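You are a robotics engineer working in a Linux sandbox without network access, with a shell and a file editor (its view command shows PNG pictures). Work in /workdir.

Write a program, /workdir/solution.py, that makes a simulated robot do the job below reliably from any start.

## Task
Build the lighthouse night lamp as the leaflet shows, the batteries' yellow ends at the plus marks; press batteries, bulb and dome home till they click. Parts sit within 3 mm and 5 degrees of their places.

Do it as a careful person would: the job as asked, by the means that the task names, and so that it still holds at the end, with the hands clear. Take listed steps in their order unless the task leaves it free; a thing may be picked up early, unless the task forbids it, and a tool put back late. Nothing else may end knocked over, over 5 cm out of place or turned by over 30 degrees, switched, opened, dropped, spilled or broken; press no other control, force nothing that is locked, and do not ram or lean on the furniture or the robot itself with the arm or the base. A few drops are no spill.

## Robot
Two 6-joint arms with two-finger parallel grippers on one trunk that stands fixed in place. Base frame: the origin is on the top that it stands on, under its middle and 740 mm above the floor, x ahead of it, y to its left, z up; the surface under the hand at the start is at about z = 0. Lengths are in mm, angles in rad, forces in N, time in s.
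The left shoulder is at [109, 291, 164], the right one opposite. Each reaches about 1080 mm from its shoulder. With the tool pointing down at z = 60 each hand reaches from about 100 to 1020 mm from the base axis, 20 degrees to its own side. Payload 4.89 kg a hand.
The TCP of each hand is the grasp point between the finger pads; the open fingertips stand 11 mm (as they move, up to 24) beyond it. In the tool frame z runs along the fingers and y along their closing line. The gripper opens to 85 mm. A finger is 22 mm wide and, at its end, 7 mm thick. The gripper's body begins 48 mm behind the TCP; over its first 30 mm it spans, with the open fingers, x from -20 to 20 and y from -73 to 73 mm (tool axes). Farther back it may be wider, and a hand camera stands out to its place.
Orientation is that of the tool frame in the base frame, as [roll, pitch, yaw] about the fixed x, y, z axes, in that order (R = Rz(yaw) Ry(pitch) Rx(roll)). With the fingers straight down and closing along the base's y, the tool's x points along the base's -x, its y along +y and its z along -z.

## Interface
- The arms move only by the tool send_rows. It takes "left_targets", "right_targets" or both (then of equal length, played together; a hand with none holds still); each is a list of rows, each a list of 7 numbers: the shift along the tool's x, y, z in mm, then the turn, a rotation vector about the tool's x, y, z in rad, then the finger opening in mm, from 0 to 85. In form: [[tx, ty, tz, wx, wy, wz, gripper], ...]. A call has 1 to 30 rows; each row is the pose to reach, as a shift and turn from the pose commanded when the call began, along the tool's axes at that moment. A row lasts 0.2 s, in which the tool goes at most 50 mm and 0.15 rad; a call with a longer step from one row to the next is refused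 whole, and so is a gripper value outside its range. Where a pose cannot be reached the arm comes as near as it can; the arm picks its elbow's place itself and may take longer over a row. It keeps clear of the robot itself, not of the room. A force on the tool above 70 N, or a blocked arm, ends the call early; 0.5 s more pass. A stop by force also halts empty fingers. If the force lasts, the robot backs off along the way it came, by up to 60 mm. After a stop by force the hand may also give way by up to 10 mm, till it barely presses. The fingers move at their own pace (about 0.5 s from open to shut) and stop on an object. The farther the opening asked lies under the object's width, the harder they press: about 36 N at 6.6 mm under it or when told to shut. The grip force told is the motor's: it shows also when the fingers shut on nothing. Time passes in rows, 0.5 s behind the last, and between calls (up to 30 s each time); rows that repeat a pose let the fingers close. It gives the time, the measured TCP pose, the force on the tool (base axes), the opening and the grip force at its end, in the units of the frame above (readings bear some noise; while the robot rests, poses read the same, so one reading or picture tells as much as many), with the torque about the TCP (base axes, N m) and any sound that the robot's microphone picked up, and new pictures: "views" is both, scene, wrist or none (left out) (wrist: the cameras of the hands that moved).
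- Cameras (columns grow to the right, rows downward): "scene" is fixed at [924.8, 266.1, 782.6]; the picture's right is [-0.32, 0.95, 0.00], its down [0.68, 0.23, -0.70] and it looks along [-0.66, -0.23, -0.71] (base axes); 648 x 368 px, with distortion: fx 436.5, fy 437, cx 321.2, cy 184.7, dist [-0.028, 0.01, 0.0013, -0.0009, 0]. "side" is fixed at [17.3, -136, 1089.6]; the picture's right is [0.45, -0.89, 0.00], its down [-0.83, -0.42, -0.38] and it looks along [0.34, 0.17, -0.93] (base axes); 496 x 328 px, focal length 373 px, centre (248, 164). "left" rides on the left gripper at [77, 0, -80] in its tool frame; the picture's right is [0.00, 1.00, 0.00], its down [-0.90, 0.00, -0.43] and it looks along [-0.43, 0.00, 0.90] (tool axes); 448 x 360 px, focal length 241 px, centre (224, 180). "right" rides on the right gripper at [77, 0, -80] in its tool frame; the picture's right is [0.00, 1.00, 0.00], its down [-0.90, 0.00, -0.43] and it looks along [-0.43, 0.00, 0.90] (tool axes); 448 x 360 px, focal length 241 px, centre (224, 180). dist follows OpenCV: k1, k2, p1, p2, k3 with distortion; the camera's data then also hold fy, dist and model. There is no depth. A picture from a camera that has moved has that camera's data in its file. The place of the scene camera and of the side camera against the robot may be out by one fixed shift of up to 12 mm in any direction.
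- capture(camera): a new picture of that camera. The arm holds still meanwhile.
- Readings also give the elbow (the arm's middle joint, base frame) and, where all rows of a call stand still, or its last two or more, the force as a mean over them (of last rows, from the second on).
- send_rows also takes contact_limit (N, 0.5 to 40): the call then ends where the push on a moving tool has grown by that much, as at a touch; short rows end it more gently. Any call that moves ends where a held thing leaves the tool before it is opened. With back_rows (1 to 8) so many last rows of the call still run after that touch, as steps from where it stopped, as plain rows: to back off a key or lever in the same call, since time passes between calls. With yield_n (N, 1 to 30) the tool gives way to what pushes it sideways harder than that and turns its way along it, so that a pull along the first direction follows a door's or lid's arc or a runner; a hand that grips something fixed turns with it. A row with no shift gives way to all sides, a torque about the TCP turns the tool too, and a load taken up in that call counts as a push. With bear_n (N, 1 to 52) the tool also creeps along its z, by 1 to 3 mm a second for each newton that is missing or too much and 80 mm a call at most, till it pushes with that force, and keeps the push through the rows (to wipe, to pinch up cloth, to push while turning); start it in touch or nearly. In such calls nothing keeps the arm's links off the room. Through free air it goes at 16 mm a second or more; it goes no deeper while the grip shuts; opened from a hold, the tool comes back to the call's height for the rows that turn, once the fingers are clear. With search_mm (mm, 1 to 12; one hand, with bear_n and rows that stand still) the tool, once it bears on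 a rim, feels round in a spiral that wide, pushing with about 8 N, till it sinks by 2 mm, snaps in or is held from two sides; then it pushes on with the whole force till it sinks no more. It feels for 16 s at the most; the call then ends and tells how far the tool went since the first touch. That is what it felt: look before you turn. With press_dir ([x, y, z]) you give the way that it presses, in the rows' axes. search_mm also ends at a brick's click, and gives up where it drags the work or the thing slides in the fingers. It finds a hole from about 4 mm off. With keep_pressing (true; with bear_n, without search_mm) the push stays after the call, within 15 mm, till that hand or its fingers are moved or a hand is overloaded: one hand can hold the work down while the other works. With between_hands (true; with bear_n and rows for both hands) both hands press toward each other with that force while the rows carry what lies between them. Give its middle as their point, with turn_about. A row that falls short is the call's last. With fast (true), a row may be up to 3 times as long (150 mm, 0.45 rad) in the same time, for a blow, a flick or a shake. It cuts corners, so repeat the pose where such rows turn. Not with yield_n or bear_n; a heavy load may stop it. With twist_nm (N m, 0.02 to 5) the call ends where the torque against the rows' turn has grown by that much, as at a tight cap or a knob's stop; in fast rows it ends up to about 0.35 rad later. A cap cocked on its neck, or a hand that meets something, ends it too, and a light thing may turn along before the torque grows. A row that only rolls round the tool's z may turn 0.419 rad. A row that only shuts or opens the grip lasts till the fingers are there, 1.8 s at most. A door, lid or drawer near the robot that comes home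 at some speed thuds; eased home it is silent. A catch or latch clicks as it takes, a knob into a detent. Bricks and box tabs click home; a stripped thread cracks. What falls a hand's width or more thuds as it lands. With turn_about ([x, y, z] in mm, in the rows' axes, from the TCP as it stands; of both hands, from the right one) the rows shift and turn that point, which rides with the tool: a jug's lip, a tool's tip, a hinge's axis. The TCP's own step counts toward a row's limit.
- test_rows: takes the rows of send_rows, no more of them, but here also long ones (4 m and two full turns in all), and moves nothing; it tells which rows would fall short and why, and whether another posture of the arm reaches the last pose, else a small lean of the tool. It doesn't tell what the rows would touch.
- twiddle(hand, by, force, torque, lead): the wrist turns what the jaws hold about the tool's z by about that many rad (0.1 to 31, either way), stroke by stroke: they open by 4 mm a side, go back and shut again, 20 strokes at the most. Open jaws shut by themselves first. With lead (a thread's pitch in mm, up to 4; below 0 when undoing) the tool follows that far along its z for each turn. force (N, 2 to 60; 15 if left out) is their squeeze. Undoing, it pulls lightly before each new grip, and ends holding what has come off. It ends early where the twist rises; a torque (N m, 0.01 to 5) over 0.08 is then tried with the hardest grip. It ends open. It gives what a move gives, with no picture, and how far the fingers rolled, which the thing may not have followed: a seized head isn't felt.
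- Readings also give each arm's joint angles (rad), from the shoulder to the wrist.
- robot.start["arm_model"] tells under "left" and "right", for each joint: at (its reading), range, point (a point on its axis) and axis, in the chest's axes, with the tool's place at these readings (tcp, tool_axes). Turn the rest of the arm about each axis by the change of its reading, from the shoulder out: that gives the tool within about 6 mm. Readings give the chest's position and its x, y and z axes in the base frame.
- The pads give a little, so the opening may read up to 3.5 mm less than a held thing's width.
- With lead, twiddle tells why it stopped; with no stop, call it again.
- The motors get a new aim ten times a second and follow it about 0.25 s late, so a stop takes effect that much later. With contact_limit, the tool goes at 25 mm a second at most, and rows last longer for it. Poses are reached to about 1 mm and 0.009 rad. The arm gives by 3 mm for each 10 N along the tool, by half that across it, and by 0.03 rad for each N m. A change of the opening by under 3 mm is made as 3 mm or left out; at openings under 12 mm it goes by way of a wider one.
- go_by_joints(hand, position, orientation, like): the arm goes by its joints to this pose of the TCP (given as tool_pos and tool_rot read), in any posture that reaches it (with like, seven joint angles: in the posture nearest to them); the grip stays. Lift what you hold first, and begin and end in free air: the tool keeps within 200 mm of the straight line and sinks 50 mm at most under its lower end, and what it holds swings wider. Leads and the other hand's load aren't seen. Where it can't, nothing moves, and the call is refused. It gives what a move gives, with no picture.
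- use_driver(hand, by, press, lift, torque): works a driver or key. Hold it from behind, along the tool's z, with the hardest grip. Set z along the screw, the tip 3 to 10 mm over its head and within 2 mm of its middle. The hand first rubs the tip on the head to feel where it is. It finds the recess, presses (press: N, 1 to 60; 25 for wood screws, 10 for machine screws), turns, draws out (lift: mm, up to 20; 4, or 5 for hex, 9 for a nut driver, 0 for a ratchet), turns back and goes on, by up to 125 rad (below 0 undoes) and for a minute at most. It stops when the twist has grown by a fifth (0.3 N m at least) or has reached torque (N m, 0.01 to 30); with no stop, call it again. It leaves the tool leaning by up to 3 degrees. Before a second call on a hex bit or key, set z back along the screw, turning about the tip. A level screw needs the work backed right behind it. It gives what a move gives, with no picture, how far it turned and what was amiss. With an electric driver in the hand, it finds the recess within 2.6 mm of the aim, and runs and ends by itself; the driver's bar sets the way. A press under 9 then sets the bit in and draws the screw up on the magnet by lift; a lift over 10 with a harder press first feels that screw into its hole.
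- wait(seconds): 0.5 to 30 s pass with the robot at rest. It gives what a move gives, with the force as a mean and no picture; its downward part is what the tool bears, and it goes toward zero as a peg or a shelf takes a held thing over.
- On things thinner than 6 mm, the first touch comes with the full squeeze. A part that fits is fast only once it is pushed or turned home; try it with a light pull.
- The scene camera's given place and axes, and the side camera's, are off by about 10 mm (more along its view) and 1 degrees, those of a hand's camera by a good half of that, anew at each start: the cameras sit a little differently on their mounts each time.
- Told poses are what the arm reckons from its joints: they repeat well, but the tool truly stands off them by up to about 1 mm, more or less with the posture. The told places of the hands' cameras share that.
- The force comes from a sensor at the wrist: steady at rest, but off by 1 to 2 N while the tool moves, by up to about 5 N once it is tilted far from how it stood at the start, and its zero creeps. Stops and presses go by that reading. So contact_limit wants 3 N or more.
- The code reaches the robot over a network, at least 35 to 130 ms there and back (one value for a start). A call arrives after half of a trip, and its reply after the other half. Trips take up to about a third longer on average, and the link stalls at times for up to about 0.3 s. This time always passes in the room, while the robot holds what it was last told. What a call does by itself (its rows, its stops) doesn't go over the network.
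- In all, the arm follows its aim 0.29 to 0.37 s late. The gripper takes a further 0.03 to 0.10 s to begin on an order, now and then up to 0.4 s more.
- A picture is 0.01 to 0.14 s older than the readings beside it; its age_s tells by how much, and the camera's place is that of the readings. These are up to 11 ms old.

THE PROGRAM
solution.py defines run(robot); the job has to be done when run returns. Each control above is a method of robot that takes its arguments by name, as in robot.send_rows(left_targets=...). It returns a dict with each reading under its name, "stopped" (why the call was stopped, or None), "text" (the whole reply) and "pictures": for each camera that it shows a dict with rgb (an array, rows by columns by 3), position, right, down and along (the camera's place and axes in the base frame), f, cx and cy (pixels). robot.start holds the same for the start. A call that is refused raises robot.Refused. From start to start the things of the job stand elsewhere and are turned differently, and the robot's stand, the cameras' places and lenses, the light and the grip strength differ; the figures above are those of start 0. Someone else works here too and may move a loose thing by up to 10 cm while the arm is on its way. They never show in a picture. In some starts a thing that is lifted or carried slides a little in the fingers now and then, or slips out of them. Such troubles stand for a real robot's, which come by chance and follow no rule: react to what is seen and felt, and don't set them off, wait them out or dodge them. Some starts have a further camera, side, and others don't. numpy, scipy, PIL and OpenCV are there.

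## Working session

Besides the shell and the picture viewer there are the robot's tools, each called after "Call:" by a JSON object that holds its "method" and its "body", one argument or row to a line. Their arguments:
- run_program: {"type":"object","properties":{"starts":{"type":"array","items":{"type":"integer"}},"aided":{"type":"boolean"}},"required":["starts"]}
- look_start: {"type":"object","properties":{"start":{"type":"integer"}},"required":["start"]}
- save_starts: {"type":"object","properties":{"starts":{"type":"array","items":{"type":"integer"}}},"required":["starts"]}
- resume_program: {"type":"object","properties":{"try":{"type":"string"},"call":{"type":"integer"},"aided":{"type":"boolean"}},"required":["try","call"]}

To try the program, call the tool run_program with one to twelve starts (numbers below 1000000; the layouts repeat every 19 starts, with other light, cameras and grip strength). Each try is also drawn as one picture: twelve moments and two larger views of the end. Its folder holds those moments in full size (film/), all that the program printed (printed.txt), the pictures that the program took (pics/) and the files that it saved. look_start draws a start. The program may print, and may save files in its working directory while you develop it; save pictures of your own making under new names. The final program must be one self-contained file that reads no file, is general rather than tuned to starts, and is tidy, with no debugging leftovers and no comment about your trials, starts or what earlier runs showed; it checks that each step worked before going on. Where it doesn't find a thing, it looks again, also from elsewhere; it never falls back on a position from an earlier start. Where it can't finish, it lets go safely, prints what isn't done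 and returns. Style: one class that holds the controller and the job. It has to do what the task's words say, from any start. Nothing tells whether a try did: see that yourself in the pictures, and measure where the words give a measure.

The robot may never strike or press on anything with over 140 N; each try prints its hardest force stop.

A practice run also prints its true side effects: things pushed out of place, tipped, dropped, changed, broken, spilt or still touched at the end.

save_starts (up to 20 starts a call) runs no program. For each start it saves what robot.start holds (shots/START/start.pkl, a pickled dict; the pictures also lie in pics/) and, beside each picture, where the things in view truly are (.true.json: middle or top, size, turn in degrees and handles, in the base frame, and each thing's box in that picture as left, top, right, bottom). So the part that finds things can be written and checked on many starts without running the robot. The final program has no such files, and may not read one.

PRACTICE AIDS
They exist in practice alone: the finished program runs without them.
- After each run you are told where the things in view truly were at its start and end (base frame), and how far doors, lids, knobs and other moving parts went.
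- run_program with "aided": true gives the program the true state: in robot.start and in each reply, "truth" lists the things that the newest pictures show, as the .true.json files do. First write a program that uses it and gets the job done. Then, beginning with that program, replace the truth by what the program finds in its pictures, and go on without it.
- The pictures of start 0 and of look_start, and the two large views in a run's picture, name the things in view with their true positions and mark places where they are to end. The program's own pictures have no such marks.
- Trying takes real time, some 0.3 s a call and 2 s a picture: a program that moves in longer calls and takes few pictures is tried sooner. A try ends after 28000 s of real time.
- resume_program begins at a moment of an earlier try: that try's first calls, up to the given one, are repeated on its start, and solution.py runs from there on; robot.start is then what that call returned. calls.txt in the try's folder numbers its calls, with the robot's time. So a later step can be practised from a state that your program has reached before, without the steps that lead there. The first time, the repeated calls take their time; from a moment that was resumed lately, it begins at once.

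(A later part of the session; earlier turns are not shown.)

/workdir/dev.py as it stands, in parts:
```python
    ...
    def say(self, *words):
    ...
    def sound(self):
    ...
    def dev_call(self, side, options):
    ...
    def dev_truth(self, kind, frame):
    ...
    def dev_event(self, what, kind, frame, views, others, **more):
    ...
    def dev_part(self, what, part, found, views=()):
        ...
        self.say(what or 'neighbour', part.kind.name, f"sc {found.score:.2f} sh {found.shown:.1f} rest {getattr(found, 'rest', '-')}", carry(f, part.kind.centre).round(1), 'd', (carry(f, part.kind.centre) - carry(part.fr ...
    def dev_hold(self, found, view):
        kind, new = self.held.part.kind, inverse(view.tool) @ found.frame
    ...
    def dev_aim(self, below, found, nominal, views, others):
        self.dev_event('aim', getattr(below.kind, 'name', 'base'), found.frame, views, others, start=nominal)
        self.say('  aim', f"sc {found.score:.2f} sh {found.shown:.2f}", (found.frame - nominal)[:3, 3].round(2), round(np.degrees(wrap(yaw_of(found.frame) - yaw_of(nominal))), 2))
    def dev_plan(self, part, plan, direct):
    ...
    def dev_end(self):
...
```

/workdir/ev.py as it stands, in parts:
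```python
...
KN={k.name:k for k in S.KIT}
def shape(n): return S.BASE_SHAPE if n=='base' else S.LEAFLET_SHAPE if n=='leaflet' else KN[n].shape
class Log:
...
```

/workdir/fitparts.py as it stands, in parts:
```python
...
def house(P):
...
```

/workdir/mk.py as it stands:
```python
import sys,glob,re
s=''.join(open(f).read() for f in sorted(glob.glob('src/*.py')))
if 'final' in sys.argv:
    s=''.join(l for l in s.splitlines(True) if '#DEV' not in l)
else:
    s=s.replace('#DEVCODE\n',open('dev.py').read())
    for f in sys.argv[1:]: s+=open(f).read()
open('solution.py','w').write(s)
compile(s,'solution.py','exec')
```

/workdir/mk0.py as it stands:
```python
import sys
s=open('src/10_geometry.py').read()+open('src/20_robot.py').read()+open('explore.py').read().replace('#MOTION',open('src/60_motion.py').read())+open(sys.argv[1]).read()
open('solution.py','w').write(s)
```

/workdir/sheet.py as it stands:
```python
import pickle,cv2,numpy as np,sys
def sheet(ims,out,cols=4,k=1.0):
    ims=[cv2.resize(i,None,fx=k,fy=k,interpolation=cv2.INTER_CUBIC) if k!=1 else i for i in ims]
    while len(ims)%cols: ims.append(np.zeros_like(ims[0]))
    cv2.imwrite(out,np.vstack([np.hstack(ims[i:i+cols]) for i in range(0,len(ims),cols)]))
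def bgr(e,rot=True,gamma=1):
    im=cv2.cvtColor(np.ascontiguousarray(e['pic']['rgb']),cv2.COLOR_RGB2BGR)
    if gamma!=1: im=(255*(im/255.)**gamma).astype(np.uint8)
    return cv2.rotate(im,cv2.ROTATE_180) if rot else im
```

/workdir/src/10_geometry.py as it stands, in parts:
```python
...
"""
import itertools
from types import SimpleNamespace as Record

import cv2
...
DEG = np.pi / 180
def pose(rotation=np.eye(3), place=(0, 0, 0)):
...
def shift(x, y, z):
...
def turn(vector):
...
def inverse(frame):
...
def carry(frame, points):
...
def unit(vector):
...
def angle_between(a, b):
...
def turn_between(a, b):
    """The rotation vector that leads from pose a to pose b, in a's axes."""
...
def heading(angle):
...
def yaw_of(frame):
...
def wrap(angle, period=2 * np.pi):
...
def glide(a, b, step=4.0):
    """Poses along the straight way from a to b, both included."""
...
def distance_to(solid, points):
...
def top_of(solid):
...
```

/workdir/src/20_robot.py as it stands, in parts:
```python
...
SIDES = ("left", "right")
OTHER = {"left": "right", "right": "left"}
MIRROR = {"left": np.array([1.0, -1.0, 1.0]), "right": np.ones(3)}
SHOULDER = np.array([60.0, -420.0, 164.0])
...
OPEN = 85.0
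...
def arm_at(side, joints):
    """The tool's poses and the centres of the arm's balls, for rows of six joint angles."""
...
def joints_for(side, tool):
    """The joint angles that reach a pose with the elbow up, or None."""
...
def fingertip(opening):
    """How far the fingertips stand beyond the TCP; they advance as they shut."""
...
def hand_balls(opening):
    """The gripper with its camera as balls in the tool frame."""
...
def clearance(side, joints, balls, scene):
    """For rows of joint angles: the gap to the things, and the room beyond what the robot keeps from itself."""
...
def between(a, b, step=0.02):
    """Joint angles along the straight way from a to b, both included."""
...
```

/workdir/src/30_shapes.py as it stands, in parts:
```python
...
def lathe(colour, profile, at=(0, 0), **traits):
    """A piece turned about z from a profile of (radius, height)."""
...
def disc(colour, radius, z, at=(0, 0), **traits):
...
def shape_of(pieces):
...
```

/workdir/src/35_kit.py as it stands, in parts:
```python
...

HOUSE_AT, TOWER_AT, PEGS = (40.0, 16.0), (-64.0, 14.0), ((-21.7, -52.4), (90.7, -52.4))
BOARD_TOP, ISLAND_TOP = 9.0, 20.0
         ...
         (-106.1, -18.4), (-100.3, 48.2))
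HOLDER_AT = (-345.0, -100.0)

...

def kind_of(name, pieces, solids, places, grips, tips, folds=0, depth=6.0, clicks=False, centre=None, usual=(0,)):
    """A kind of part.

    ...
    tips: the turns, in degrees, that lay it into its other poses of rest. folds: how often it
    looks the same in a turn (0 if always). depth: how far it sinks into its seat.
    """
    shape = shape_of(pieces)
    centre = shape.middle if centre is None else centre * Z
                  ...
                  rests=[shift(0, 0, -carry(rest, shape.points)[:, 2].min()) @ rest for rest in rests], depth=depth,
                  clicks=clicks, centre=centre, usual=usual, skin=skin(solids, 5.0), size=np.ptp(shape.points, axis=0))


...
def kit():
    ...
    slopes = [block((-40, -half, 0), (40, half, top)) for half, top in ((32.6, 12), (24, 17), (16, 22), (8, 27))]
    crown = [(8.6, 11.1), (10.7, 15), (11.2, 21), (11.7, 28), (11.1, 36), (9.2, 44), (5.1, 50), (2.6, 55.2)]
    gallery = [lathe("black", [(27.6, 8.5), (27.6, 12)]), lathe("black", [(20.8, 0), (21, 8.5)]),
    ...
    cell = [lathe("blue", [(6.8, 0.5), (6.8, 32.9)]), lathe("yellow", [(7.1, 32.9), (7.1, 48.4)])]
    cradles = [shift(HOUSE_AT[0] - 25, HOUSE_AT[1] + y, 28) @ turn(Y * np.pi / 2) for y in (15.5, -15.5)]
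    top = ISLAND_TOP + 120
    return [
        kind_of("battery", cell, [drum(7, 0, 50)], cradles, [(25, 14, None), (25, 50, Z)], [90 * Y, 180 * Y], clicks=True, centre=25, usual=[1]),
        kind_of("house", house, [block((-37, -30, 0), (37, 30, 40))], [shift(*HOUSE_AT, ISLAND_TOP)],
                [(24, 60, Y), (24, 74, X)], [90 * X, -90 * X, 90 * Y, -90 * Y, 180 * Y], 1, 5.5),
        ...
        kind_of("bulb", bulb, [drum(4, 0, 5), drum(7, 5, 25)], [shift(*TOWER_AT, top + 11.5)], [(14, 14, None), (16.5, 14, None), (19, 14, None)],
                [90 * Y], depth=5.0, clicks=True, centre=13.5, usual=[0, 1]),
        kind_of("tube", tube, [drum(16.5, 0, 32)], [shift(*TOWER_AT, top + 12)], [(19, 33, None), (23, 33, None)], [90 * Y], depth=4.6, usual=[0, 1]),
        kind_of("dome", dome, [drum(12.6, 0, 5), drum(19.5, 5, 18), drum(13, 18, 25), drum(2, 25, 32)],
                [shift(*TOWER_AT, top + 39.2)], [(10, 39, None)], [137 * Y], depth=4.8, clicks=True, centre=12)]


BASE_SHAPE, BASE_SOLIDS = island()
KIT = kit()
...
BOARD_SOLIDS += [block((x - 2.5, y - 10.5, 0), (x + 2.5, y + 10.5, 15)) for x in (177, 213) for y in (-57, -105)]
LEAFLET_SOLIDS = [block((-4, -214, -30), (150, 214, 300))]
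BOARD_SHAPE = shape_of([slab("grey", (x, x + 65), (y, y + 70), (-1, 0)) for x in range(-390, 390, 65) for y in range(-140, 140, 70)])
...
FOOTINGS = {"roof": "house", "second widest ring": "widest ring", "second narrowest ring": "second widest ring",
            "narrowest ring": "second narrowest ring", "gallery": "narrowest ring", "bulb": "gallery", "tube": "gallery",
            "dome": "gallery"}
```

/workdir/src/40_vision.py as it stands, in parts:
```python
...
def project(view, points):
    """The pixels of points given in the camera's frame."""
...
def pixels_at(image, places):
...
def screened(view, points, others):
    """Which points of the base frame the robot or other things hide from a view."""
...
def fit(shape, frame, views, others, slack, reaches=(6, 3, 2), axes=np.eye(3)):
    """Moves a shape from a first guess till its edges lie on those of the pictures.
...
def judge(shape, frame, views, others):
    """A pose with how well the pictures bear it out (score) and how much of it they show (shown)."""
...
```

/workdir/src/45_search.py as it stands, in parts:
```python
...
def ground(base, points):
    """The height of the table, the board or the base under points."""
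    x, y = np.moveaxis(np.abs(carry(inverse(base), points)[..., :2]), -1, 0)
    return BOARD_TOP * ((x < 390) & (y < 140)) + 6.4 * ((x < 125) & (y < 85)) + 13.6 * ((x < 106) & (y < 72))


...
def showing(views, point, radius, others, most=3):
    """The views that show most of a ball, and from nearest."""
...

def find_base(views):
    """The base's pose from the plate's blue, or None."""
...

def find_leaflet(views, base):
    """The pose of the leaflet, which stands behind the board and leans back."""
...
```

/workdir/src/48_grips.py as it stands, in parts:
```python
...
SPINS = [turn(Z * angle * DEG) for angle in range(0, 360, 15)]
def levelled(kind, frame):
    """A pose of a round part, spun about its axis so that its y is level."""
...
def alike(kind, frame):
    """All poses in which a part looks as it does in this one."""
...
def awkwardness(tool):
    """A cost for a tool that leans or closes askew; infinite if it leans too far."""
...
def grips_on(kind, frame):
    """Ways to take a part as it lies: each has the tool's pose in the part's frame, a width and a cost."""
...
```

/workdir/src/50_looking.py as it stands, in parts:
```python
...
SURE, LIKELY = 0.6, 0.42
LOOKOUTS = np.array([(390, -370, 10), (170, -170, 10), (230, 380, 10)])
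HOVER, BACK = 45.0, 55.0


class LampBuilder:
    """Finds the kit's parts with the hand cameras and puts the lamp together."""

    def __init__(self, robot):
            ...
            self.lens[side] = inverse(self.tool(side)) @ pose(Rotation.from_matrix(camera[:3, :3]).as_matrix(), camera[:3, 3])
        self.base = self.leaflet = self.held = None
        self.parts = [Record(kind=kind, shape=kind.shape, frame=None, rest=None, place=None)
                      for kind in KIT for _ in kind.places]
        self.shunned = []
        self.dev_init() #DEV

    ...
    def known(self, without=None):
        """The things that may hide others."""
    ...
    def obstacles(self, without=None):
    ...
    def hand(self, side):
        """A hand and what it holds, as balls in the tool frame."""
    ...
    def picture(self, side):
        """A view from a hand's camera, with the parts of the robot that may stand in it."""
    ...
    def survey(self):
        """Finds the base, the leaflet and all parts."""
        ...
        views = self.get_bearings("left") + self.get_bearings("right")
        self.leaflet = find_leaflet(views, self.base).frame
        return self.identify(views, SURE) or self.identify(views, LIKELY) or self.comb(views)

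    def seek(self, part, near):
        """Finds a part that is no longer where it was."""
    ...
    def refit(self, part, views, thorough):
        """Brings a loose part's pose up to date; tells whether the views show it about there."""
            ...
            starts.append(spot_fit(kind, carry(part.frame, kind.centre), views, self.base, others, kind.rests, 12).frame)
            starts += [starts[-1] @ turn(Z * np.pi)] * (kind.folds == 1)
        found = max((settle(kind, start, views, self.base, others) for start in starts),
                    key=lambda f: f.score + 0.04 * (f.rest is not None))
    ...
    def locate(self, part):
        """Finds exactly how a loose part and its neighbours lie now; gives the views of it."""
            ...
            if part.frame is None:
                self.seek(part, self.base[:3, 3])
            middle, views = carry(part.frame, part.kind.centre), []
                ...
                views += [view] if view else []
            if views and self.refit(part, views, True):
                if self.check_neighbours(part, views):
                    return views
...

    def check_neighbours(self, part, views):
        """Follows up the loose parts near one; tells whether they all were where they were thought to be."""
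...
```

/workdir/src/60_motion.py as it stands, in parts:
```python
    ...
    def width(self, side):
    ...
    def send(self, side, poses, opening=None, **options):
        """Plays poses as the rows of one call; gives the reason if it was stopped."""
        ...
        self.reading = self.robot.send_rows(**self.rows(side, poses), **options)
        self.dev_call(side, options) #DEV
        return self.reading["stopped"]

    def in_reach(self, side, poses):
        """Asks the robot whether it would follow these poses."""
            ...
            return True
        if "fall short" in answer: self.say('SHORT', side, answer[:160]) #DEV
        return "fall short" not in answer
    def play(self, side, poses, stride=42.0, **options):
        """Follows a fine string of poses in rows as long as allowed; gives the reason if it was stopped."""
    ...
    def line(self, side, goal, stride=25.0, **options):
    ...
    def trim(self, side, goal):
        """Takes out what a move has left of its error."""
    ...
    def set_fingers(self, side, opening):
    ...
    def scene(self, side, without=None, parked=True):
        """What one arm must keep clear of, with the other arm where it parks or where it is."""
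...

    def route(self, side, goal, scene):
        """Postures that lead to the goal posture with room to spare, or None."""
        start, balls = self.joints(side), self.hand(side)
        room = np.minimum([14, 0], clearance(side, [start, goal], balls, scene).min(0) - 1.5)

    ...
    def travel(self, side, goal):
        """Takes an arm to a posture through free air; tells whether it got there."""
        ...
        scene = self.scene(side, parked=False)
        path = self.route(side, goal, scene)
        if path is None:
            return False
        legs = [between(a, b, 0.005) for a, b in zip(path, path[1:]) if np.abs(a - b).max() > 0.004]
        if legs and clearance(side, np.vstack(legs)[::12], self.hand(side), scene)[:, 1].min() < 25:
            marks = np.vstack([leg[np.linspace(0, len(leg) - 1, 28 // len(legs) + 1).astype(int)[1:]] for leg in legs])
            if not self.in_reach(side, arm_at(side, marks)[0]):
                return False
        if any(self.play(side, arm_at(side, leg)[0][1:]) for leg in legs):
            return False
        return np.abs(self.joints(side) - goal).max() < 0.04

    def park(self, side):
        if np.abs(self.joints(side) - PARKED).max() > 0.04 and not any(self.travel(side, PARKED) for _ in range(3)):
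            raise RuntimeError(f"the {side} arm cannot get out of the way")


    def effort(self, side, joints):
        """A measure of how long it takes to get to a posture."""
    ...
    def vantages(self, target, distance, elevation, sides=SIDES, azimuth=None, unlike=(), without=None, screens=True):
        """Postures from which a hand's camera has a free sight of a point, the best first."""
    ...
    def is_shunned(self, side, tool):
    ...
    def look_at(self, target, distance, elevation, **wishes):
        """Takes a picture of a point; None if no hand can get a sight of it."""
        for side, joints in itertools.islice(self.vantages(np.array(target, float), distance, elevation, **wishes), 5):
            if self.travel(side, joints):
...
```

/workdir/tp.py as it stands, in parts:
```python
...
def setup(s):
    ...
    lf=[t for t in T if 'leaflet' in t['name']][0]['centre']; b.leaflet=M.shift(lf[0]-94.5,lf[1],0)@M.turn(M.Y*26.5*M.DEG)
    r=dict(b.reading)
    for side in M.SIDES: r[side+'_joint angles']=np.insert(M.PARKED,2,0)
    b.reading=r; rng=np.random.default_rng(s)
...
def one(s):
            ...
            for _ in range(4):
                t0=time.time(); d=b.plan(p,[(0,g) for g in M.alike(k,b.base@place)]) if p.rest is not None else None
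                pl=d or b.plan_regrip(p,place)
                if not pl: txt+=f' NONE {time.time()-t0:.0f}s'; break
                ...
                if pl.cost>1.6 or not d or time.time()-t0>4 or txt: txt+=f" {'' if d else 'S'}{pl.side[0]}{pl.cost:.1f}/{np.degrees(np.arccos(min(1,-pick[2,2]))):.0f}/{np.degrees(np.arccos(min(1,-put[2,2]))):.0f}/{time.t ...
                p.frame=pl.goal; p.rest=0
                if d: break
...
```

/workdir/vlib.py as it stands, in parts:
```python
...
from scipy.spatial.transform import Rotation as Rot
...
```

```bash
cd /workdir && cp -r src src_v1 && python3 - <<'E'
import re
def sub(f,a,b,n=1):
    s=open(f).read(); assert s.count(a)>=1,(f,a); open(f,'w').write(s.replace(a,b) if n==0 else s.replace(a,b,n))
K='src/35_kit.py'
sub(K,'HOLDER_AT = (-345.0, -100.0)','HOLDER_AT, HOLDER_SEAT = (-345.0, -100.0), 2.8')
sub(K,'((-21.7, -52.4), (90.7, -52.4))','((-22.0, -52.2), (91.0, -52.2))')
sub(K,'depth=6.0, clicks=False, centre=None','depth=6.0, catch=0.0, centre=None')
sub(K,'depth: how far it sinks into its seat.\n','depth: how far it sinks into its seat.\n    catch: how much of that it has to be pressed, till it clicks.\n')
sub(K,'clicks=clicks, centre','catch=catch, centre')
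sub(K,'HOUSE_AT[1] + y, 28)','HOUSE_AT[1] + y, 31)')
sub(K,'[90 * Y, 180 * Y], clicks=True, centre=25, usual=[1])','[90 * Y, 180 * Y],\n                depth=8.8, catch=4.8, centre=25, usual=[1])')
sub(K,'depth=5.0, clicks=True,','depth=5.0, catch=1.5,')
sub(K,'depth=4.8, clicks=True,','depth=4.8, catch=1.5,')
sub(K,'(9.2, 44), (5.1, 50), (2.6, 55.2)]','(9.0, 44), (5.4, 50), (2.3, 55.6)]')
sub(K,'LEAFLET_SOLIDS = ','HOLDER_SHAPE = shape_of([lathe("grey", [(9, 0), (9, 8)]), disc("grey", 9, 8), disc("black", 4.3, 8.1)])\nLEAFLET_SOLIDS = ')
F='src/45_search.py'
sub(F,'''    """The height of the table, the board or the base under points."""
    x, y = np.moveaxis(np.abs(carry(inverse(base), points)[..., :2]), -1, 0)
    return BOARD_TOP * ((x < 390) & (y < 140)) + 6.4 * ((x < 125) & (y < 85)) + 13.6 * ((x < 106) & (y < 72))
''','''    """The height at which a part rests on the table, the board, the base or in the bulb's holder."""
    local = carry(inverse(base), points)[..., :2]
    x, y = np.moveaxis(np.abs(local), -1, 0)
    island = 6.4 * ((x < 125) & (y < 85)) + 13.6 * ((x < 106) & (y < 72))
    return BOARD_TOP * ((x < 390) & (y < 140)) + island + HOLDER_SEAT * (np.linalg.norm(local - HOLDER_AT, axis=-1) < 6)
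''')
sub(F,'def find_base(views):','''def door_votes(frame, views, others):
    """How clearly the views show the house's door where a pose has it (above 0) or on the far wall (below 0)."""
    votes = 0.0
    for view, sign in itertools.product(views, (1, -1)):
        points = carry(frame, [(x, -30.8 * sign, z) for x in (-10, 0, 10) for z in range(5, 23, 2)])
        pixels = project(view, carry(inverse(view.camera), points))
        shown = np.all((pixels > 2) & (pixels < np.array(view.image.shape[1::-1]) - 3), axis=1) & ~screened(view, points, others)
        shown = shown.reshape(3, -1).all(0)
        if shown.sum() >= 4 and angle_between(view.camera[:3, 3] - points[13], -sign * frame[:3, 1]) < 68 * DEG:
            red = pixels_at(view.image, pixels.reshape(3, -1, 2))[:, shown, 0] + 6
            votes += sign * np.clip(np.median(np.log(red[[0, 2]].mean(0) / red[1])) / 0.35 - 1, -1, 1)
    return votes


def misfit(kind, frame, goal):
    """How far a part is from a pose: aside, above, and in angle."""
    way = carry(frame, kind.centre) - carry(goal, kind.centre)
    angle = angle_between(frame[:3, 2], goal[:3, 2])
    if kind.folds in (1, 2):
        angle = max(angle, abs(wrap(yaw_of(inverse(goal) @ frame), 2 * np.pi / kind.folds)))
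    return Record(aside=np.hypot(way[0], way[1]), above=way[2], angle=angle)


def find_base(views):''')
L='src/50_looking.py'
sub(L,'frame=None, rest=None, place=None)','frame=None, rest=None, place=None, clicked=False, near=None)')
sub(L,'        self.shunned = []\n','        self.shunned, self.heard_click = [], False\n')
sub(L,"            starts += [starts[-1] @ turn(Z * np.pi)] * (kind.folds == 1)\n","            starts += [starts[-1] @ turn(Z * np.pi)] * (kind.name == \"house\")\n")
sub(L,'self.seek(part, self.base[:3, 3])','self.seek(part, self.base[:3, 3] if part.near is None else part.near)')
sub(L,'''            if views and self.refit(part, views, True):
                if self.check_neighbours(part, views):''','''            if views and self.refit(part, views, True):
                if (part.kind.name != "house" or self.find_door(part, views)) and self.check_neighbours(part, views):''')
sub(L,'    def check_neighbours(','''    def find_door(self, house, views):
        """Turns the house's pose so that its door is where the pictures show it; tells whether they do."""
        for sign in (-1, 1, -1, None):
            votes = door_votes(house.frame, views, self.known(house))
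            self.say('  door', round(votes, 2)) #DEV
            if abs(votes) > 0.6 or sign is None:
                break
            facing = np.arctan2(*(sign * house.frame[1::-1, 1]))
            views += filter(None, [self.look_at(carry(house.frame, house.kind.centre), 170, 42 * DEG, azimuth=facing, without=house)])
        if votes < 0:
            house.frame = house.frame @ turn(Z * np.pi)
        return abs(votes) > 0.3 and self.refit(house, views, False)

    def check_neighbours(''')
M='src/60_motion.py'
sub(M,'''        self.dev_call(side, options) #DEV
''','''        self.heard_click |= bool(re.search(r"heard:.*(snap|click)", self.reading["text"]))
        self.dev_call(side, options) #DEV
''')
sub('src/10_geometry.py','import itertools\n','import itertools\nimport re\n')
sub(M,'''self.say('SHORT', side, answer[:160]) #DEV''','''self.dev_short(side, poses, answer) #DEV''')
sub(M,'''    def route(self, side, goal, scene):''','''    def route(self, side, goal, scene, spare):''')
sub(M,'room = np.minimum([14, 0], ','room = np.minimum([14, spare], ')
sub(M,'''        path = self.route(side, goal, scene)
        if path is None:
            return False
        legs = [between(a, b, 0.005) for a, b in zip(path, path[1:]) if np.abs(a - b).max() > 0.004]
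        if legs and clearance(side, np.vstack(legs)[::12], self.hand(side), scene)[:, 1].min() < 25:
            marks = np.vstack([leg[np.linspace(0, len(leg) - 1, 28 // len(legs) + 1).astype(int)[1:]] for leg in legs])
            if not self.in_reach(side, arm_at(side, marks)[0]):
                return False
        if any(self.play(side, arm_at(side, leg)[0][1:]) for leg in legs):
            return False
        return np.abs(self.joints(side) - goal).max() < 0.04
''','''        for spare in (4, 25):
            path = self.route(side, goal, scene, spare)
            if path is None:
                continue
            legs = [between(a, b, 0.005) for a, b in zip(path, path[1:]) if np.abs(a - b).max() > 0.004]
            if legs and clearance(side, np.vstack(legs)[::12], self.hand(side), scene)[:, 1].min() < 25:
                marks = np.vstack([leg[np.linspace(0, len(leg) - 1, 28 // len(legs) + 1).astype(int)[1:]] for leg in legs])
                if not self.in_reach(side, arm_at(side, marks)[0]):
                    continue
            stopped = any(self.play(side, arm_at(side, leg)[0][1:]) for leg in legs)
            return not stopped and np.abs(self.joints(side) - goal).max() < 0.04
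        self.say('  no route', side, self.joints(side).round(2), goal.round(2)) #DEV
        return False
''')
sub(M,'''            raise RuntimeError(f"the {side} arm cannot get out of the way")

''','''            raise RuntimeError(f"the {side} arm cannot get out of the way")
''')
sub(M,'''        for side, joints in itertools.islice(self.vantages(np.array(target, float), distance, elevation, **wishes), 5):''','''        for side, joints in itertools.islice(self.vantages(np.array(target, float), distance, elevation, **wishes), 12):''')
E
cat > src/70_handling.py <<'E'
    # ------------------------------------------------------------------------ planning

    def berth(self, side, tool, wide, narrow, scene, bare):
        """A cost for working at a pose and leaving it upward or backward; infinite if there is no room.

        The open fingers have to clear the scene, and the shut ones the scene without the part (bare).
        """
        ways = [tool] + [way for s in (0.15, 0.45, 1) for way in (shift(0, 0, HOVER * s) @ tool, tool @ shift(0, 0, -BACK * s))]
        joints = [joints_for(side, way) for way in ways]
        if any(q is None for q in joints) or np.abs(np.array(joints) - joints[0]).max() > 1 \
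                or self.is_shunned(side, ways[-1]) or self.is_shunned(side, ways[-2]):
            return np.inf
        gap, room = clearance(side, [joints[0]] + joints[1::2], hand_balls(narrow), bare).min(0)
        if gap >= 1.2 and room >= -5:
            gap, room = np.minimum((gap, room), clearance(side, joints[::2], hand_balls(wide), scene).min(0))
        return np.inf if gap < 1.2 or room < -5 else 0.15 * max(0, 4.5 - gap) + 0.1 * max(0, 14 - room)

    def plan(self, part, goals, worst=9.0):
        """The best arm, grip and goal for bringing a part into one of some poses, given as (cost, pose); or None."""
        part.frame = levelled(part.kind, part.frame)
        full = {side: self.scene(side) for side in SIDES}
        bare = {side: self.scene(side, part) for side in SIDES}
        ends, options, berths, best = {}, [], {}, Record(cost=worst, side=None)
        for grip in grips_on(part.kind, part.frame):
            key = grip.local[:3, :3].round(3).tobytes()
            if key not in ends:
                costs = [(cost + awkwardness(goal @ grip.local), k) for k, (cost, goal) in enumerate(goals)]
                ends[key] = sorted(end for end in costs if end[0] < worst)
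            if ends[key]:
                options.append((grip.cost + ends[key][0][0], grip, ends[key]))
        for least, grip, endings in sorted(options, key=lambda option: option[0]):
            if least > best.cost - 0.2:
                break
            for side in SIDES:
                pick = part.frame @ grip.local
                first = grip.cost + self.berth(side, pick, min(grip.width + 10, OPEN), grip.width, full[side], bare[side])
                first += 0.15 * self.effort(side, joints_for(side, pick)) if np.isfinite(first) else 0
                for cost, k in endings:
                    if first + cost >= best.cost:
                        break
                    put = goals[k][1] @ grip.local
                    key = side, grip.width, (put.round(2) + 0.0).tobytes()
                    if key not in berths:
                        berths[key] = self.berth(side, put, grip.width + 6, grip.width, bare[side], bare[side])
                    if np.isfinite(berths[key]):
                        cost += first + berths[key] + 0.08 * abs(joints_for(side, put) - joints_for(side, pick))[5]
                        if cost < best.cost:
                            best = Record(cost=cost, side=side, grip=grip, goal=goals[k][1])
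        return best if best.side else None

    def free_spots(self, part, count=3):
        """Level places with room all round, for putting a part down."""
        grid = carry(self.base, [(x, y, 0) for x in range(-340, 341, 15) for y in range(-230, 111, 15)])
        reach = 0.5 * np.hypot(*np.sort(part.kind.size)[1:]) + 6
        grid[:, 2] = ground(self.base, grid)
        level = np.all([ground(self.base, grid + reach * heading(a)) == grid[:, 2] for a in np.arange(8) * np.pi / 4], 0)
        grid = grid[level & (grid[:, 2] <= BOARD_TOP)]
        walls = [solid for solid in self.obstacles(part) if top_of(solid) > BOARD_TOP + 1]
        room = np.min([distance_to(solid, grid + 8 * Z) for solid in walls], 0) - reach
        apart = np.min([np.linalg.norm((grid - foot)[:, :2], axis=1) for foot in (0 * X, SHOULDER, SHOULDER * MIRROR["left"])], 0)
        merits = np.minimum(room, 45) + 0.5 * np.minimum(apart, 230) - 0.03 * np.linalg.norm(grid - part.frame[:3, 3], axis=1)
        chosen = []
        for k in np.argsort(-merits):
            if room[k] > 8 and len(chosen) < count and all(np.linalg.norm(grid[k] - other) > 70 for other in chosen):
                chosen.append(grid[k])
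        return chosen

    def righting_cost(self, part, frame, up):
        """A cost for taking a part that lies in a pose from the side that has to come up (in its own axes)."""
        top = (frame[:3, :3] @ up) * [1, 1, 0]
        if np.linalg.norm(top) < 0.3:
            return 0.0
        along, closing = -unit(unit(top) + Z), unit(np.cross(top, Z))
        place = carry(frame, part.kind.centre) - 32 * along
        tools = [pose(np.column_stack([np.cross(line, along), line, along]), place) for line in (closing, -closing)]
        scenes = {side: self.scene(side, part) for side in SIDES}
        costs = [min(self.berth(side, tool, 40, 40, scenes[side], scenes[side]), 3) for side in SIDES for tool in tools]
        return min(costs) + 0.3 * np.mean(costs)

    def plan_regrip(self, part, wanted):
        """A way to put a part down so that it can be taken better: as it is to sit, or else on the way there."""
        kind = part.kind
        for rank, rest in enumerate(sorted(kind.rests, key=lambda r: angle_between(r[2, :3], wanted[2, :3]))):
            # The bulb stands only in its holder, and may be let go a little above its seat there.
            in_holder = kind.name == "bulb" and rank == 0
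            for spot in [carry(self.holder.frame, (HOLDER_SEAT + 2.5) * Z)] if in_holder else self.free_spots(part):
                goals = []
                for spin in SPINS:
                    goal = shift(*spot) @ turn(Z * yaw_of(self.base)) @ spin @ rest
                    off = min(np.linalg.norm(turn_between(form, wanted)) for form in alike(kind, goal))
                    cost = self.righting_cost(part, goal, wanted[2, :3]) if rank else 0.4 * off
                    goals += [(cost, form) for form in (alike(kind, goal) if abs(goal[2, 2]) < 0.99 else [goal])]
                found = self.plan(part, goals)
                if found:
                    found.in_holder = in_holder
                    return found
        return None

    # ------------------------------------------------------------------------ handling

    def holding(self):
        """Whether the fingers still have the part between them."""
        return self.width(self.held.side) > self.opening[self.held.side] + 1.2

    def take(self, part, plan, views):
        """Grips a part and lifts it; tells whether the hand has it."""
        side, grip, kind = plan.side, plan.grip, part.kind
        ready = part.frame @ grip.local @ shift(0, 0, -BACK)
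        if not self.travel(side, joints_for(side, ready)):
            self.shunned.append((side, ready))
            return False
        self.set_fingers(side, grip.width + 10)
        view, others = self.picture(side), self.known(part)
        slack = [2, 2, 1, 0.04, 0.04, 0.04] if part.rest is None else [2, 2, 1e-3, 1e-4, 1e-4, 0.04]
        found = fit(kind.shape, part.frame, views + [view] * 2, others, slack, (5, 3, 2))
        self.dev_part('last', part, found, views + [view]) #DEV
        last = judge(kind.shape, found.frame, [view], others)
        if last.score < 0.33 and last.shown > 0.35 or misfit(kind, found.frame, part.frame).aside > 4:
            return False
        part.frame, tool = found.frame, found.frame @ grip.local
        if not self.in_reach(side, [tool, shift(0, 0, HOVER) @ tool]):
            self.shunned.append((side, ready))
            return False
        self.line(side, tool @ shift(0, 0, -BACK * 0.75))
        if not self.line(side, tool, 5, contact_limit=7):
            self.trim(side, tool)
        if np.linalg.norm(self.tool(side)[:3, 3] - tool[:3, 3]) < 2.5:
            self.set_fingers(side, grip.width - 7)
            miss = carry(inverse(self.tool(side)), tool[:3, 3])
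            self.say('  gripped', self.width(side), grip.width, miss.round(1), self.reading[side + '_ft_force'], self.reading[side + '_grasp_force']) #DEV
            if -4 < self.width(side) - grip.width < 2.5:
                local = shift(miss[0], 0, miss[2]) @ inverse(grip.local)
                self.held = Record(side=side, part=part, width=grip.width, local=local, gripped=local, origin=part.frame)
                self.line(side, shift(0, 0, HOVER) @ self.tool(side), 10)
                return self.holding()
        self.draw_back(side, grip.width + 10)
        return False

    def draw_back(self, side, opening):
        self.set_fingers(side, opening)
        self.line(side, self.tool(side) @ shift(0, 0, -BACK), 12)

    def let_go(self):
        """Opens the fingers and draws the hand back."""
        held, self.held = self.held, None
        held.part.frame, held.part.rest = self.tool(held.side) @ held.local, None
        self.draw_back(held.side, held.width + 6)

    def look_held(self):
        """Sees how the part sits in the fingers; gives the view, or None if it is gone or sits badly."""
        held, kind = self.held, self.held.part.kind
        view = self.picture(held.side)
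        if not self.holding():
            return None
        axes, frame = view.tool[:3, :3], view.tool @ held.gripped
        roll = 0.08 if kind.folds == 4 and abs(held.gripped[2, 2]) > 0.95 else 0.01
        found = fit(kind.shape, frame, [view], [], [0.5, 0.3, 0.6, 0.01, 0.015, roll], (5, 3, 2), axes)
        middle = carry(frame, kind.centre)
        starts = [shift(*(middle - sag * Z)) @ turn(axes[:, 1] * tilt) @ shift(*-middle) @ frame
                  for sag in (0, 2.5, 5, 8, 12) for tilt in (0, 0.14, -0.14)]
        slid = max((fit(kind.shape, start, [view], [], [1.2, 0.3, 2, 0.01, 0.06, roll], (5, 3, 2), axes) for start in starts),
                   key=lambda f: f.score)
        self.dev_hold(found, slid, view) #DEV
        if slid.score > found.score + 0.08:
            found = slid
            held.gripped = inverse(view.tool) @ found.frame
        held.local = inverse(view.tool) @ found.frame
        view.carried = [Record(shape=kind.shape, frame=found.frame)]
        return view if found.score > 0.35 or found.shown < 0.3 else None

    def carry_to(self, goal):
        """Brings the held part to hover over a pose; tells whether it got there."""
        side, hover = self.held.side, self.hold_at(goal, HOVER)
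        joints = joints_for(side, hover)
        if joints is not None and self.travel(side, joints):
            return self.holding()
        if self.holding():
            self.shunned.append((side, hover))
        return False

    def hold_at(self, goal, height=0.0):
        """The tool's pose that has the held part so high over a pose."""
        return shift(0, 0, height) @ goal @ inverse(self.held.local)

    def height_over(self, goal):
        return self.tool(self.held.side)[2, 3] - self.hold_at(goal)[2, 3]

    def feel_down(self, goal, lowest=-2.5):
        """Lowers the held part slowly till it touches; gives its height over a pose."""
        side = self.held.side
        self.play(side, glide(self.tool(side), self.hold_at(goal, lowest), 0.8)[1:], 0.81, contact_limit=4)
        self.say('  felt', round(self.height_over(goal), 2), self.reading[side + '_ft_force'], (self.reading['stopped'] or '')[:18], self.sound()) #DEV
        return self.height_over(goal)

    def set_down(self, goal):
        """Puts the held part on the table or the board; tells whether it did."""
        side = self.held.side
        if not self.carry_to(goal):
            return False
        self.look_held()
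        if not self.holding() or self.line(side, self.hold_at(goal, 7), 10, contact_limit=6) and self.height_over(goal) > 14:
            return False
        self.feel_down(goal, -6)
        self.let_go()
        return True

    def unload(self):
        """Frees the hand after a step has failed: puts the part back, or notes that it has slipped out."""
        held, side = self.held, self.held.side
        part = held.part
        if self.holding():
            self.line(side, shift(0, 0, 25) @ self.tool(side), 8)
            level = shift(0, 0, -ground(self.base, held.origin[:3, 3])) @ held.origin
            spots = [shift(*(spot - level[:3, 3] * [1, 1, 0])) @ level for spot in self.free_spots(part)]
            for goal in [held.origin] + spots:
                if self.holding() and self.set_down(goal):
                    return
        if self.holding():
            self.line(side, shift(0, 0, -self.tool(side)[2, 3]) @ self.tool(side), 3, contact_limit=5)
            return self.let_go()
        self.say('LOST', part.kind.name, (self.tool(side) @ held.local)[:3, 3].round()) #DEV
        self.held, part.frame, part.near = None, None, (self.tool(side) @ held.local)[:3, 3]
        self.draw_back(side, held.width + 6)

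    # ------------------------------------------------------------------------ building

    def footing(self, part):
        """The built part that a part sits on, or else the base."""
        for other in self.parts:
            if other.place is not None and other.kind.name == FOOTINGS.get(part.kind.name):
                return other
        return Record(shape=BASE_SHAPE, frame=self.base, place=np.eye(4))

    def aim(self, below, goal, views):
        """Shifts a goal by how far the views show what is below it off where it should be."""
        nominal = self.base @ below.place
        others = [thing for thing in self.known() if thing.shape is not below.shape]
        slack = [2, 2, 0.5, 1e-4, 1e-4, 0.01 if np.ptp(below.shape.points[:, 0]) > 70 else 1e-4]
        found = fit(below.shape, below.frame, views, others, slack, (5, 3, 2))
        self.dev_aim(below, found, nominal, views, others) #DEV
        return (found.frame if found.score > 0.3 else below.frame) @ inverse(nominal) @ goal

    def insert(self, below, nominal, depth, catch):
        """Sets the held part into a seat, trying round it by touch; gives the pose at which it went in, or None."""
        side = self.held.side
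        views = [self.look_held() if self.carry_to(nominal) else None]
        if not views[0]:
            return None
        self.line(side, self.hold_at(self.aim(below, nominal, views), depth + 9), 10, contact_limit=6)
        for number, (ahead, aside) in enumerate(PROBES):
            if number % 6 == 0:
                views.append(self.look_held())
                if not views[-1]:
                    return None
                goal = self.aim(below, nominal, views[:2])
            closing = unit(self.tool(side)[:3, 1] * [1, 1, 0])
            tried = shift(*(ahead * np.cross(Z, closing) + aside * closing)) @ goal
            above = self.hold_at(tried, max(depth + 3, min(self.height_over(goal), depth + 5)))
            self.line(side, above, 3)
            self.trim(side, above)
            height = self.feel_down(tried)
            if not self.holding():
                return None
            if height < (depth + catch) / 2 + 0.3 or self.heard_click:
                self.say('  in at', (ahead, aside), tried[:3, 3].round(1)) #DEV
                return tried
            self.line(side, shift(0, 0, max(3, depth + 3 - height)) @ self.tool(side), 3)
        return None

    def press(self, side, forces):
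        """Pushes down harder and harder till a click is heard, and takes the push off again."""
        for force in forces:
            if not self.heard_click:
                self.send(side, [self.tool(side)] * 6, bear_n=force, press_dir=(-self.tool(side)[2, :3]).tolist())
                self.say('  pressed', force, self.tool(side)[:3, 3].round(1), self.reading[side + '_ft_force'], self.width(side), self.sound()) #DEV
        for _ in range(6):
            push = self.reading[side + "_ft_force"][2]
            if push > 4:
                self.send(side, [shift(0, 0, 0.25 * push) @ self.tool(side)])

    def press_with_tips(self, part):
        """Pushes a part that sits in its seat home with the shut fingers."""
        middle = carry(part.frame, part.kind.centre)
        top = carry(part.frame, part.shape.points)[:, 2].max()
        options = []
        for side, spin in itertools.product(SIDES, SPINS[::3]):
            tool = shift(middle[0], middle[1], top + fingertip(0)) @ turn(Z * yaw_of(self.base)) @ spin @ turn(Y * np.pi)
            cost = self.berth(side, tool, 0, 0, self.scene(side, part), self.scene(side, part))
            if np.isfinite(cost):
                options.append((cost + self.effort(side, joints_for(side, tool)), side, tool))
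        for _, side, tool in sorted(options, key=lambda option: option[0])[:4]:
            if self.travel(side, joints_for(side, shift(0, 0, 30) @ tool)):
                self.set_fingers(side, 0)
                self.line(side, shift(0, 0, 6) @ tool, 8, contact_limit=6)
                self.trim(side, shift(0, 0, 6) @ tool)
                self.line(side, shift(0, 0, -9) @ tool, 1.5, contact_limit=4)
                self.press(side, (20, 32, 43, 52))
                self.line(side, shift(0, 0, BACK) @ tool, 10)
                return

    def sits(self, part, goal, above=2.0):
        off = misfit(part.kind, part.frame, goal)
        return off.aside < 2.4 and -3 < off.above < above and off.angle < 4 * DEG

    def confirm(self, part, goal, side):
        """Whether the hand that has just let go of a part sees it in its place."""
        view = self.picture(side)
        found = fit(part.shape, part.frame, [view], self.known(part), [2, 2, 0.3, 0.02, 0.02, 0.05], (5, 3, 2))
        self.dev_part('built', part, found, [view]) #DEV
        off = misfit(part.kind, found.frame, goal)
        return found.score > LIKELY and off.aside < 2.4 and off.angle < 4 * DEG

    def bring(self, part, goal, views):
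        """Takes a loose part to its place, or a step nearer to it; tells whether it is seen in its place then."""
        kind, forms = part.kind, [(0, form) for form in alike(part.kind, goal)]
        direct = self.plan(part, forms, 3.0) if part.rest is not None else None
        if part.rest is not None and not direct and angle_between(part.frame[2, :3], goal[2, :3]) < 0.1 and part.staged:
            direct = self.plan(part, forms)
        plan = direct or self.plan_regrip(part, goal)
        if not plan:
            plan = direct = self.plan(part, forms)
        self.dev_plan(part, plan, direct) #DEV
        if not plan:
            self.shunned = []
        elif self.take(part, plan, views):
            self.heard_click = part.clicked = False
            if direct:
                seat = self.insert(self.footing(part), plan.goal, kind.depth, kind.catch)
                if seat is not None:
                    if kind.catch:
                        self.press(plan.side, (12, 22))
                    self.let_go()
                    part.frame, part.clicked = seat @ inverse(plan.goal) @ goal, self.heard_click
                    return (part.clicked or not kind.catch) and self.confirm(part, goal, plan.side)
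            elif not plan.in_holder:
                part.staged = self.set_down(plan.goal)
            elif self.insert(self.holder, shift(0, 0, -2.5) @ plan.goal, 8 - HOLDER_SEAT, 1.0) is not None:
                self.let_go()
                part.staged = True
        if self.held:
            self.unload()
            if part.frame is None and np.linalg.norm((part.near - goal[:3, 3])[:2]) < 12:
                part.frame = goal
        return False

    def mount(self, kind, place):
        """Puts a part of some kind in one of its places."""
        loose = [part for part in self.parts if part.kind is kind and part.place is None]
        goal = self.base @ place
        part = min(loose, key=lambda p: np.inf if p.frame is None else np.linalg.norm((p.frame - goal)[:3, 3]))
        for _ in range(14):
            views = self.locate(part)
            if kind.catch and not part.clicked and self.sits(part, goal, kind.catch + 2):
                self.heard_click = False
                self.press_with_tips(part)
                part.clicked = self.heard_click
                views = self.locate(part)
            if self.sits(part, goal) and (part.clicked or not kind.catch) or self.bring(part, goal, views):
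                part.place, part.frame = place, shift(*misplacement(kind, part.frame, goal)) @ goal
                self.say('PLACED', kind.name, self.dev_truth(kind, part.frame)) #DEV
                return
        raise RuntimeError(f"the {kind.name} cannot be put in its place")

    def build(self):
        self.survey()
        for kind in KIT:
            for place in kind.places:
                self.mount(kind, place)
        self.dev_final() #DEV
        for side in SIDES:
            self.park(side)

#DEVCODE

def run(robot):
    builder = LampBuilder(robot)
    try:
        builder.build()
    finally: #DEV
        builder.dev_end() #DEV
E
python3 - <<'E'
def sub(f,a,b,n=1):
    s=open(f).read(); assert s.count(a)>=1,(f,a); open(f,'w').write(s.replace(a,b) if n==0 else s.replace(a,b,n))
H='/workdir/src/70_handling.py'; L='/workdir/src/50_looking.py'
sub(H,'''                part.place, part.frame = place, shift(*misplacement(kind, part.frame, goal)) @ goal
''','''                way = carry(part.frame, kind.centre) - carry(goal, kind.centre)
                part.place, part.frame = place, shift(way[0], way[1], 0) @ goal
''')
sub(L,'clicked=False, near=None)','near=None,\n                             staged=False, clicked=False)')
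sub(L,'HOVER, BACK = 45.0, 55.0\n','''HOVER, BACK = 45.0, 55.0
# Where a part is tried round its seat: across the fingers' closing line and along it.
PROBES = [(0, 0), (1, 0), (-1, 0), (0, 1), (0, -1), (2, 0), (0, 0), (-2, 0), (1, 1), (-1, -1), (1, -1), (-1, 1),
          (3, 0), (-3, 0), (2, 1.2), (-2, -1.2), (2, -1.2), (-2, 1.2), (0.5, 2), (-0.5, -2)]
''')
sub(L,'self.base = self.leaflet = self.held = None','self.base = self.leaflet = self.holder = self.held = None')
sub(L,'''        self.leaflet = find_leaflet(views, self.base).frame
''','''        self.leaflet, place = find_leaflet(views, self.base).frame, shift(*HOLDER_AT, 0)
        seen = showing(views, (self.base @ place)[:3, 3], 9, self.known(), 4)
        found = fit(HOLDER_SHAPE, self.base @ place, seen, [], [3, 3, 1e-3, 1e-4, 1e-4, 1e-4], (4, 3, 2))
        self.say('holder', round(found.score, 2), len(seen), (inverse(self.base) @ found.frame)[:3, 3].round(1), self.base[:3, 3].round(1), round(np.degrees(yaw_of(self.base)), 2)) #DEV
        self.holder = Record(shape=HOLDER_SHAPE, frame=found.frame, place=inverse(self.base) @ found.frame)
''')
D='/workdir/dev.py'
sub(D,'''    def dev_hold(self, found, view):''','''    def dev_short(self, side, poses, answer):
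        k = int(re.search(r'row (\\d+)', answer).group(1)) - 1; sc = self.scene(side, parked=False); o = []
        for t in poses[max(k - 1, 0):k + 1]:
            q = joints_for(side, t); o += [None] if q is None else [q.round(3).tolist(), clearance(side, q, self.hand(side), sc)[0].round(1)]
        self.say('SHORT', side, k, o, self.joints(OTHER[side]).round(2), answer[answer.find('(row'):][:90])
    def dev_final(self):
        for az in (180, 100, 260):
            v = self.look_at(carry(self.base, (-30, 0, 110)), 230, 40 * DEG, azimuth=az * DEG, screens=False)
            if v: self.say('final', [(p.kind.name[:8], round(j.score, 2), round(j.shown, 1)) for p in self.parts for j in [judge(p.shape, p.frame, [v], self.known(p))] if j.shown > .2])
        for az in (180, 90):
            v = self.look_at(carry(self.base, (*TOWER_AT, 165)), 130, 30 * DEG, azimuth=az * DEG, screens=False)
    def dev_hold(self, found, slid, view):
        kind, new, old = self.held.part.kind, inverse(view.tool) @ found.frame, self.held.gripped
        self.dev_event('hold', kind.name, found.frame, [view], [], start=view.tool @ old, slid=slid.frame)
        d = lambda f: f"sc {f.score:.2f} {(carry(inverse(view.tool) @ f.frame, kind.centre) - carry(old, kind.centre)).round(1)} {np.degrees(turn_between(inverse(old), inverse(f.frame) @ view.tool)).round(1)}"
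        self.say('  hold', d(found), f"sh {found.shown:.2f} w {self.width(view.side)}", ('SLID ' if slid.score > found.score + .08 else 'alt ') + d(slid) if slid.score > found.score + .03 else '', self.dev_truth(kind, view.tool @ old))
    def dev_hold0(self, found, view):''')
sub(D,"getattr(below.kind, 'name', 'base')","below.kind.name if hasattr(below, 'kind') else 'base' if below.shape is BASE_SHAPE else 'holder'")
sub('/workdir/ev.py',"S.LEAFLET_SHAPE if n=='leaflet' else","S.LEAFLET_SHAPE if n=='leaflet' else S.HOLDER_SHAPE if n=='holder' else")
T='/workdir/tp.py'
sub(T,"    r=dict(b.reading)\n","    b.holder=M.Record(frame=b.base@M.shift(*M.HOLDER_AT,0)); r=dict(b.reading)\n")
sub(T,"for g in M.alike(k,b.base@place)])","for g in M.alike(k,b.base@place)],9 if txt and abs(p.frame[2,2]-place[2,2])<.1 else 3)")
sub(T,"b.plan_regrip(p,place)","b.plan_regrip(p,b.base@place)")
sub(T,"p.frame=pl.goal; p.rest=0","p.frame=M.shift(0,0,-2.5*getattr(pl,'in_holder',0))@pl.goal; p.rest=0; txt+='H'*getattr(pl,'in_holder',0)")
E
cd /workdir && python3 mk.py && export OMP_NUM_THREADS=1 OPENBLAS_NUM_THREADS=1 && time python3 tp.py
```

```text
0: battery Sl1.4/0/0/2s l1.1/0/0/0s | second wi Sl0.9/15/0/0s r0.4/0/0/1s | gallery Sr0.9/19/0/1s l0.4/0/0/1s | bulb NONE 11s
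1: tree Sr5.9/45/45/1s r0.2/0/0/0s | second na Sl0.7/16/0/1s r0.4/0/0/1s | bulb Sr6.4/45/45/2sH r0.7/0/0/2s | dome Sl3.2/8/30/1s l0.8/0/0/1s
2: battery l1.6/0/0/0s | gallery Sr0.9/18/0/1s r0.5/0/0/1s | bulb Sr1.8/0/0/2s Sr6.1/45/45/2sH r0.7/0/0/2s | dome l2.1/15/15/3s
3: battery Sl1.0/0/0/1s l0.9/0/0/0s | bulb Sl8.3/60/30/1sH r0.7/0/0/2s | dome Sl6.3/21/30/1s l0.8/0/0/1s
4: second wi Sr0.8/14/0/0s r0.4/0/0/1s | gallery Sr0.9/19/0/1s l0.4/0/0/1s | bulb NONE 14s | dome l2.0/15/15/2s
5: battery Sl0.9/0/0/2s l1.0/0/0/0s | battery Sl1.5/0/0/3s l1.1/0/0/0s | gallery Sr1.0/19/0/1s l0.4/0/0/1s | tube Sr3.8/21/30/2s r0.5/0/0/2s
6: battery Sl3.0/15/15/2s r1.0/0/0/0s | roof Sr1.1/11/0/0s l0.2/0/0/0s | bulb NONE 15s | dome Sl5.7/19/45/2s l0.8/0/0/1s
7: battery Sl0.9/0/0/1s l1.0/0/0/0s | battery Sl1.5/0/0/2s l1.1/0/0/0s | bulb Sr3.1/15/15/4s Sr6.1/45/45/2sH r0.7/0/0/2s | dome Sr5.1/44/15/1s l0.8/0/0/1s
8: bulb Sr1.5/0/0/2s Sr6.1/45/45/2sH r0.7/0/0/2s | dome l1.7/15/15/2s
9: second na Sl0.6/14/0/1s r0.4/0/0/1s | bulb Sl6.3/45/45/2sH r0.7/0/0/2s | dome Sr3.4/17/15/2s l0.8/0/0/1s
10: tree Sl7.4/47/45/1s l0.1/0/0/0s | bulb Sr1.3/0/0/2s Sr6.1/45/45/2sH r0.7/0/0/2s | dome l2.0/15/15/2s
11: second wi Sl1.2/2/15/1s r0.4/0/0/0s | bulb NONE 15s | tube Sr3.0/15/15/4s Sr4.8/45/45/1s r0.5/0/0/2s
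12: second wi Sr1.0/1/15/1s r0.4/0/0/0s | bulb Sr1.3/0/0/2s Sr6.3/45/45/2sH r0.7/0/0/2s | tube Sr3.6/10/15/2s r0.5/0/0/2s
13: battery Sl2.1/15/0/2s l0.9/0/0/0s | bulb Sl6.4/45/45/2sH r0.7/0/0/2s
14: battery Sr3.9/30/30/3s l0.9/0/0/0s | battery Sl2.5/15/15/2s l1.1/0/0/0s | second wi Sl1.2/1/15/1s r0.4/0/0/0s | bulb Sr5.9/30/30/6s Sr6.3/45/45/2sH r0.7/0/0/2s
15: roof Sr1.5/12/0/0s l0.2/0/0/0s | bulb NONE 10s
16: battery Sl1.4/0/0/3s r1.0/0/0/0s | tree Sr4.4/15/0/3s Sr5.3/45/45/1s r0.1/0/0/0s | bulb Sr3.2/15/15/3s Sr6.3/45/45/2sH r0.7/0/0/2s
17: bulb Sl6.3/45/45/2sH r0.7/0/0/2s | dome l1.6/15/15/4s
18: battery Sl2.2/15/0/2s l1.0/0/0/0s | roof Sr1.6/15/0/0s l0.2/0/0/0s | tree Sr5.5/30/60/1s l0.1/0/0/0s | gallery Sr1.0/22/0/1s l0.4/0/0/1s | bulb NONE 12s
real	3m5.855s
user	5m46.705s
sys	0m0.195s
```

```bash
cd /workdir && python3 - <<'E'
from vlib import *
for s in range(19):
    T=truth(s); print(s,[(t['name'][8:],t['centre'],t['tilt'],t['yaw']) for t in T if t['name'] in('lantern bulb','lantern dome')], [t['centre'][1] for t in T if 'island' in t['name']])
E
```

```text
0 [('bulb', [183.0, 390.0, 7.0], 90, -90.0), ('dome', [125.0, -302.0, 16.0], 0, 68.0)] [20.0]
1 [('bulb', [230.0, 405.0, 16.0], 90, 68.0), ('dome', [181.0, -358.0, 20.0], 28, -52.0)] [20.0]
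2 [('bulb', [205.0, 330.0, 7.0], 90, -32.0), ('dome', [197.0, -465.0, 25.0], 0, 35.0)] [-80.0]
3 [('bulb', [158.0, 317.0, 7.0], 90, 134.0), ('dome', [196.0, -435.0, 20.0], 25, -14.0)] [-30.0]
4 [('bulb', [201.0, 322.0, 7.0], 90, 47.0), ('dome', [198.0, -466.0, 25.0], 0, -169.0)] [-80.0]
5 [('dome', [153.0, -255.0, 16.0], 0, -24.0)] [20.0]
6 [('bulb', [219.0, 319.0, 11.0], 127, 89.0), ('dome', [181.0, -462.0, 20.0], 28, 95.0)] [-80.0]
7 [('bulb', [180.0, 217.0, 7.0], 90, -148.0), ('dome', [211.0, -484.0, 20.0], 29, -121.0)] [-80.0]
8 [('bulb', [162.0, 242.0, 7.0], 90, 172.0), ('dome', [210.0, -457.0, 25.0], 0, 109.0)] [-80.0]
9 [('bulb', [149.0, 260.0, 7.0], 90, -132.0), ('dome', [231.0, -487.0, 18.0], 9, 23.0)] []
10 [('bulb', [141.0, 214.0, 7.0], 90, -130.0), ('dome', [202.0, -468.0, 25.0], 0, 9.0)] [-80.0]
11 [('bulb', [186.0, 285.0, 11.0], 128, -161.0), ('dome', [142.0, -282.0, 16.0], 0, 101.0)] [20.0]
12 [('bulb', [163.0, 281.0, 7.0], 90, -5.0), ('dome', [134.0, -296.0, 16.0], 0, 32.0)] [20.0]
13 [('bulb', [213.0, 387.0, 16.0], 90, -76.0), ('dome', [153.0, -302.0, 16.0], 0, -104.0)] [20.0]
14 [('bulb', [200.0, 424.0, 7.0], 90, 77.0), ('dome', [133.0, -281.0, 16.0], 0, 160.0)] [20.0]
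15 [('bulb', [173.0, 361.0, 7.0], 90, -115.0), ('dome', [124.0, -299.0, 16.0], 0, 115.0)] [20.0]
16 [('bulb', [186.0, 401.0, 9.0], 114, -151.0), ('dome', [120.0, -300.0, 16.0], 0, 52.0)] [20.0]
17 [('bulb', [147.0, 237.0, 7.0], 90, 22.0), ('dome', [239.0, -455.0, 25.0], 0, -7.0)] [-80.0]
18 [('bulb', [178.0, 316.0, 7.0], 90, -45.0), ('dome', [227.0, -380.0, 25.0], 0, -90.0)] [-80.0]
```

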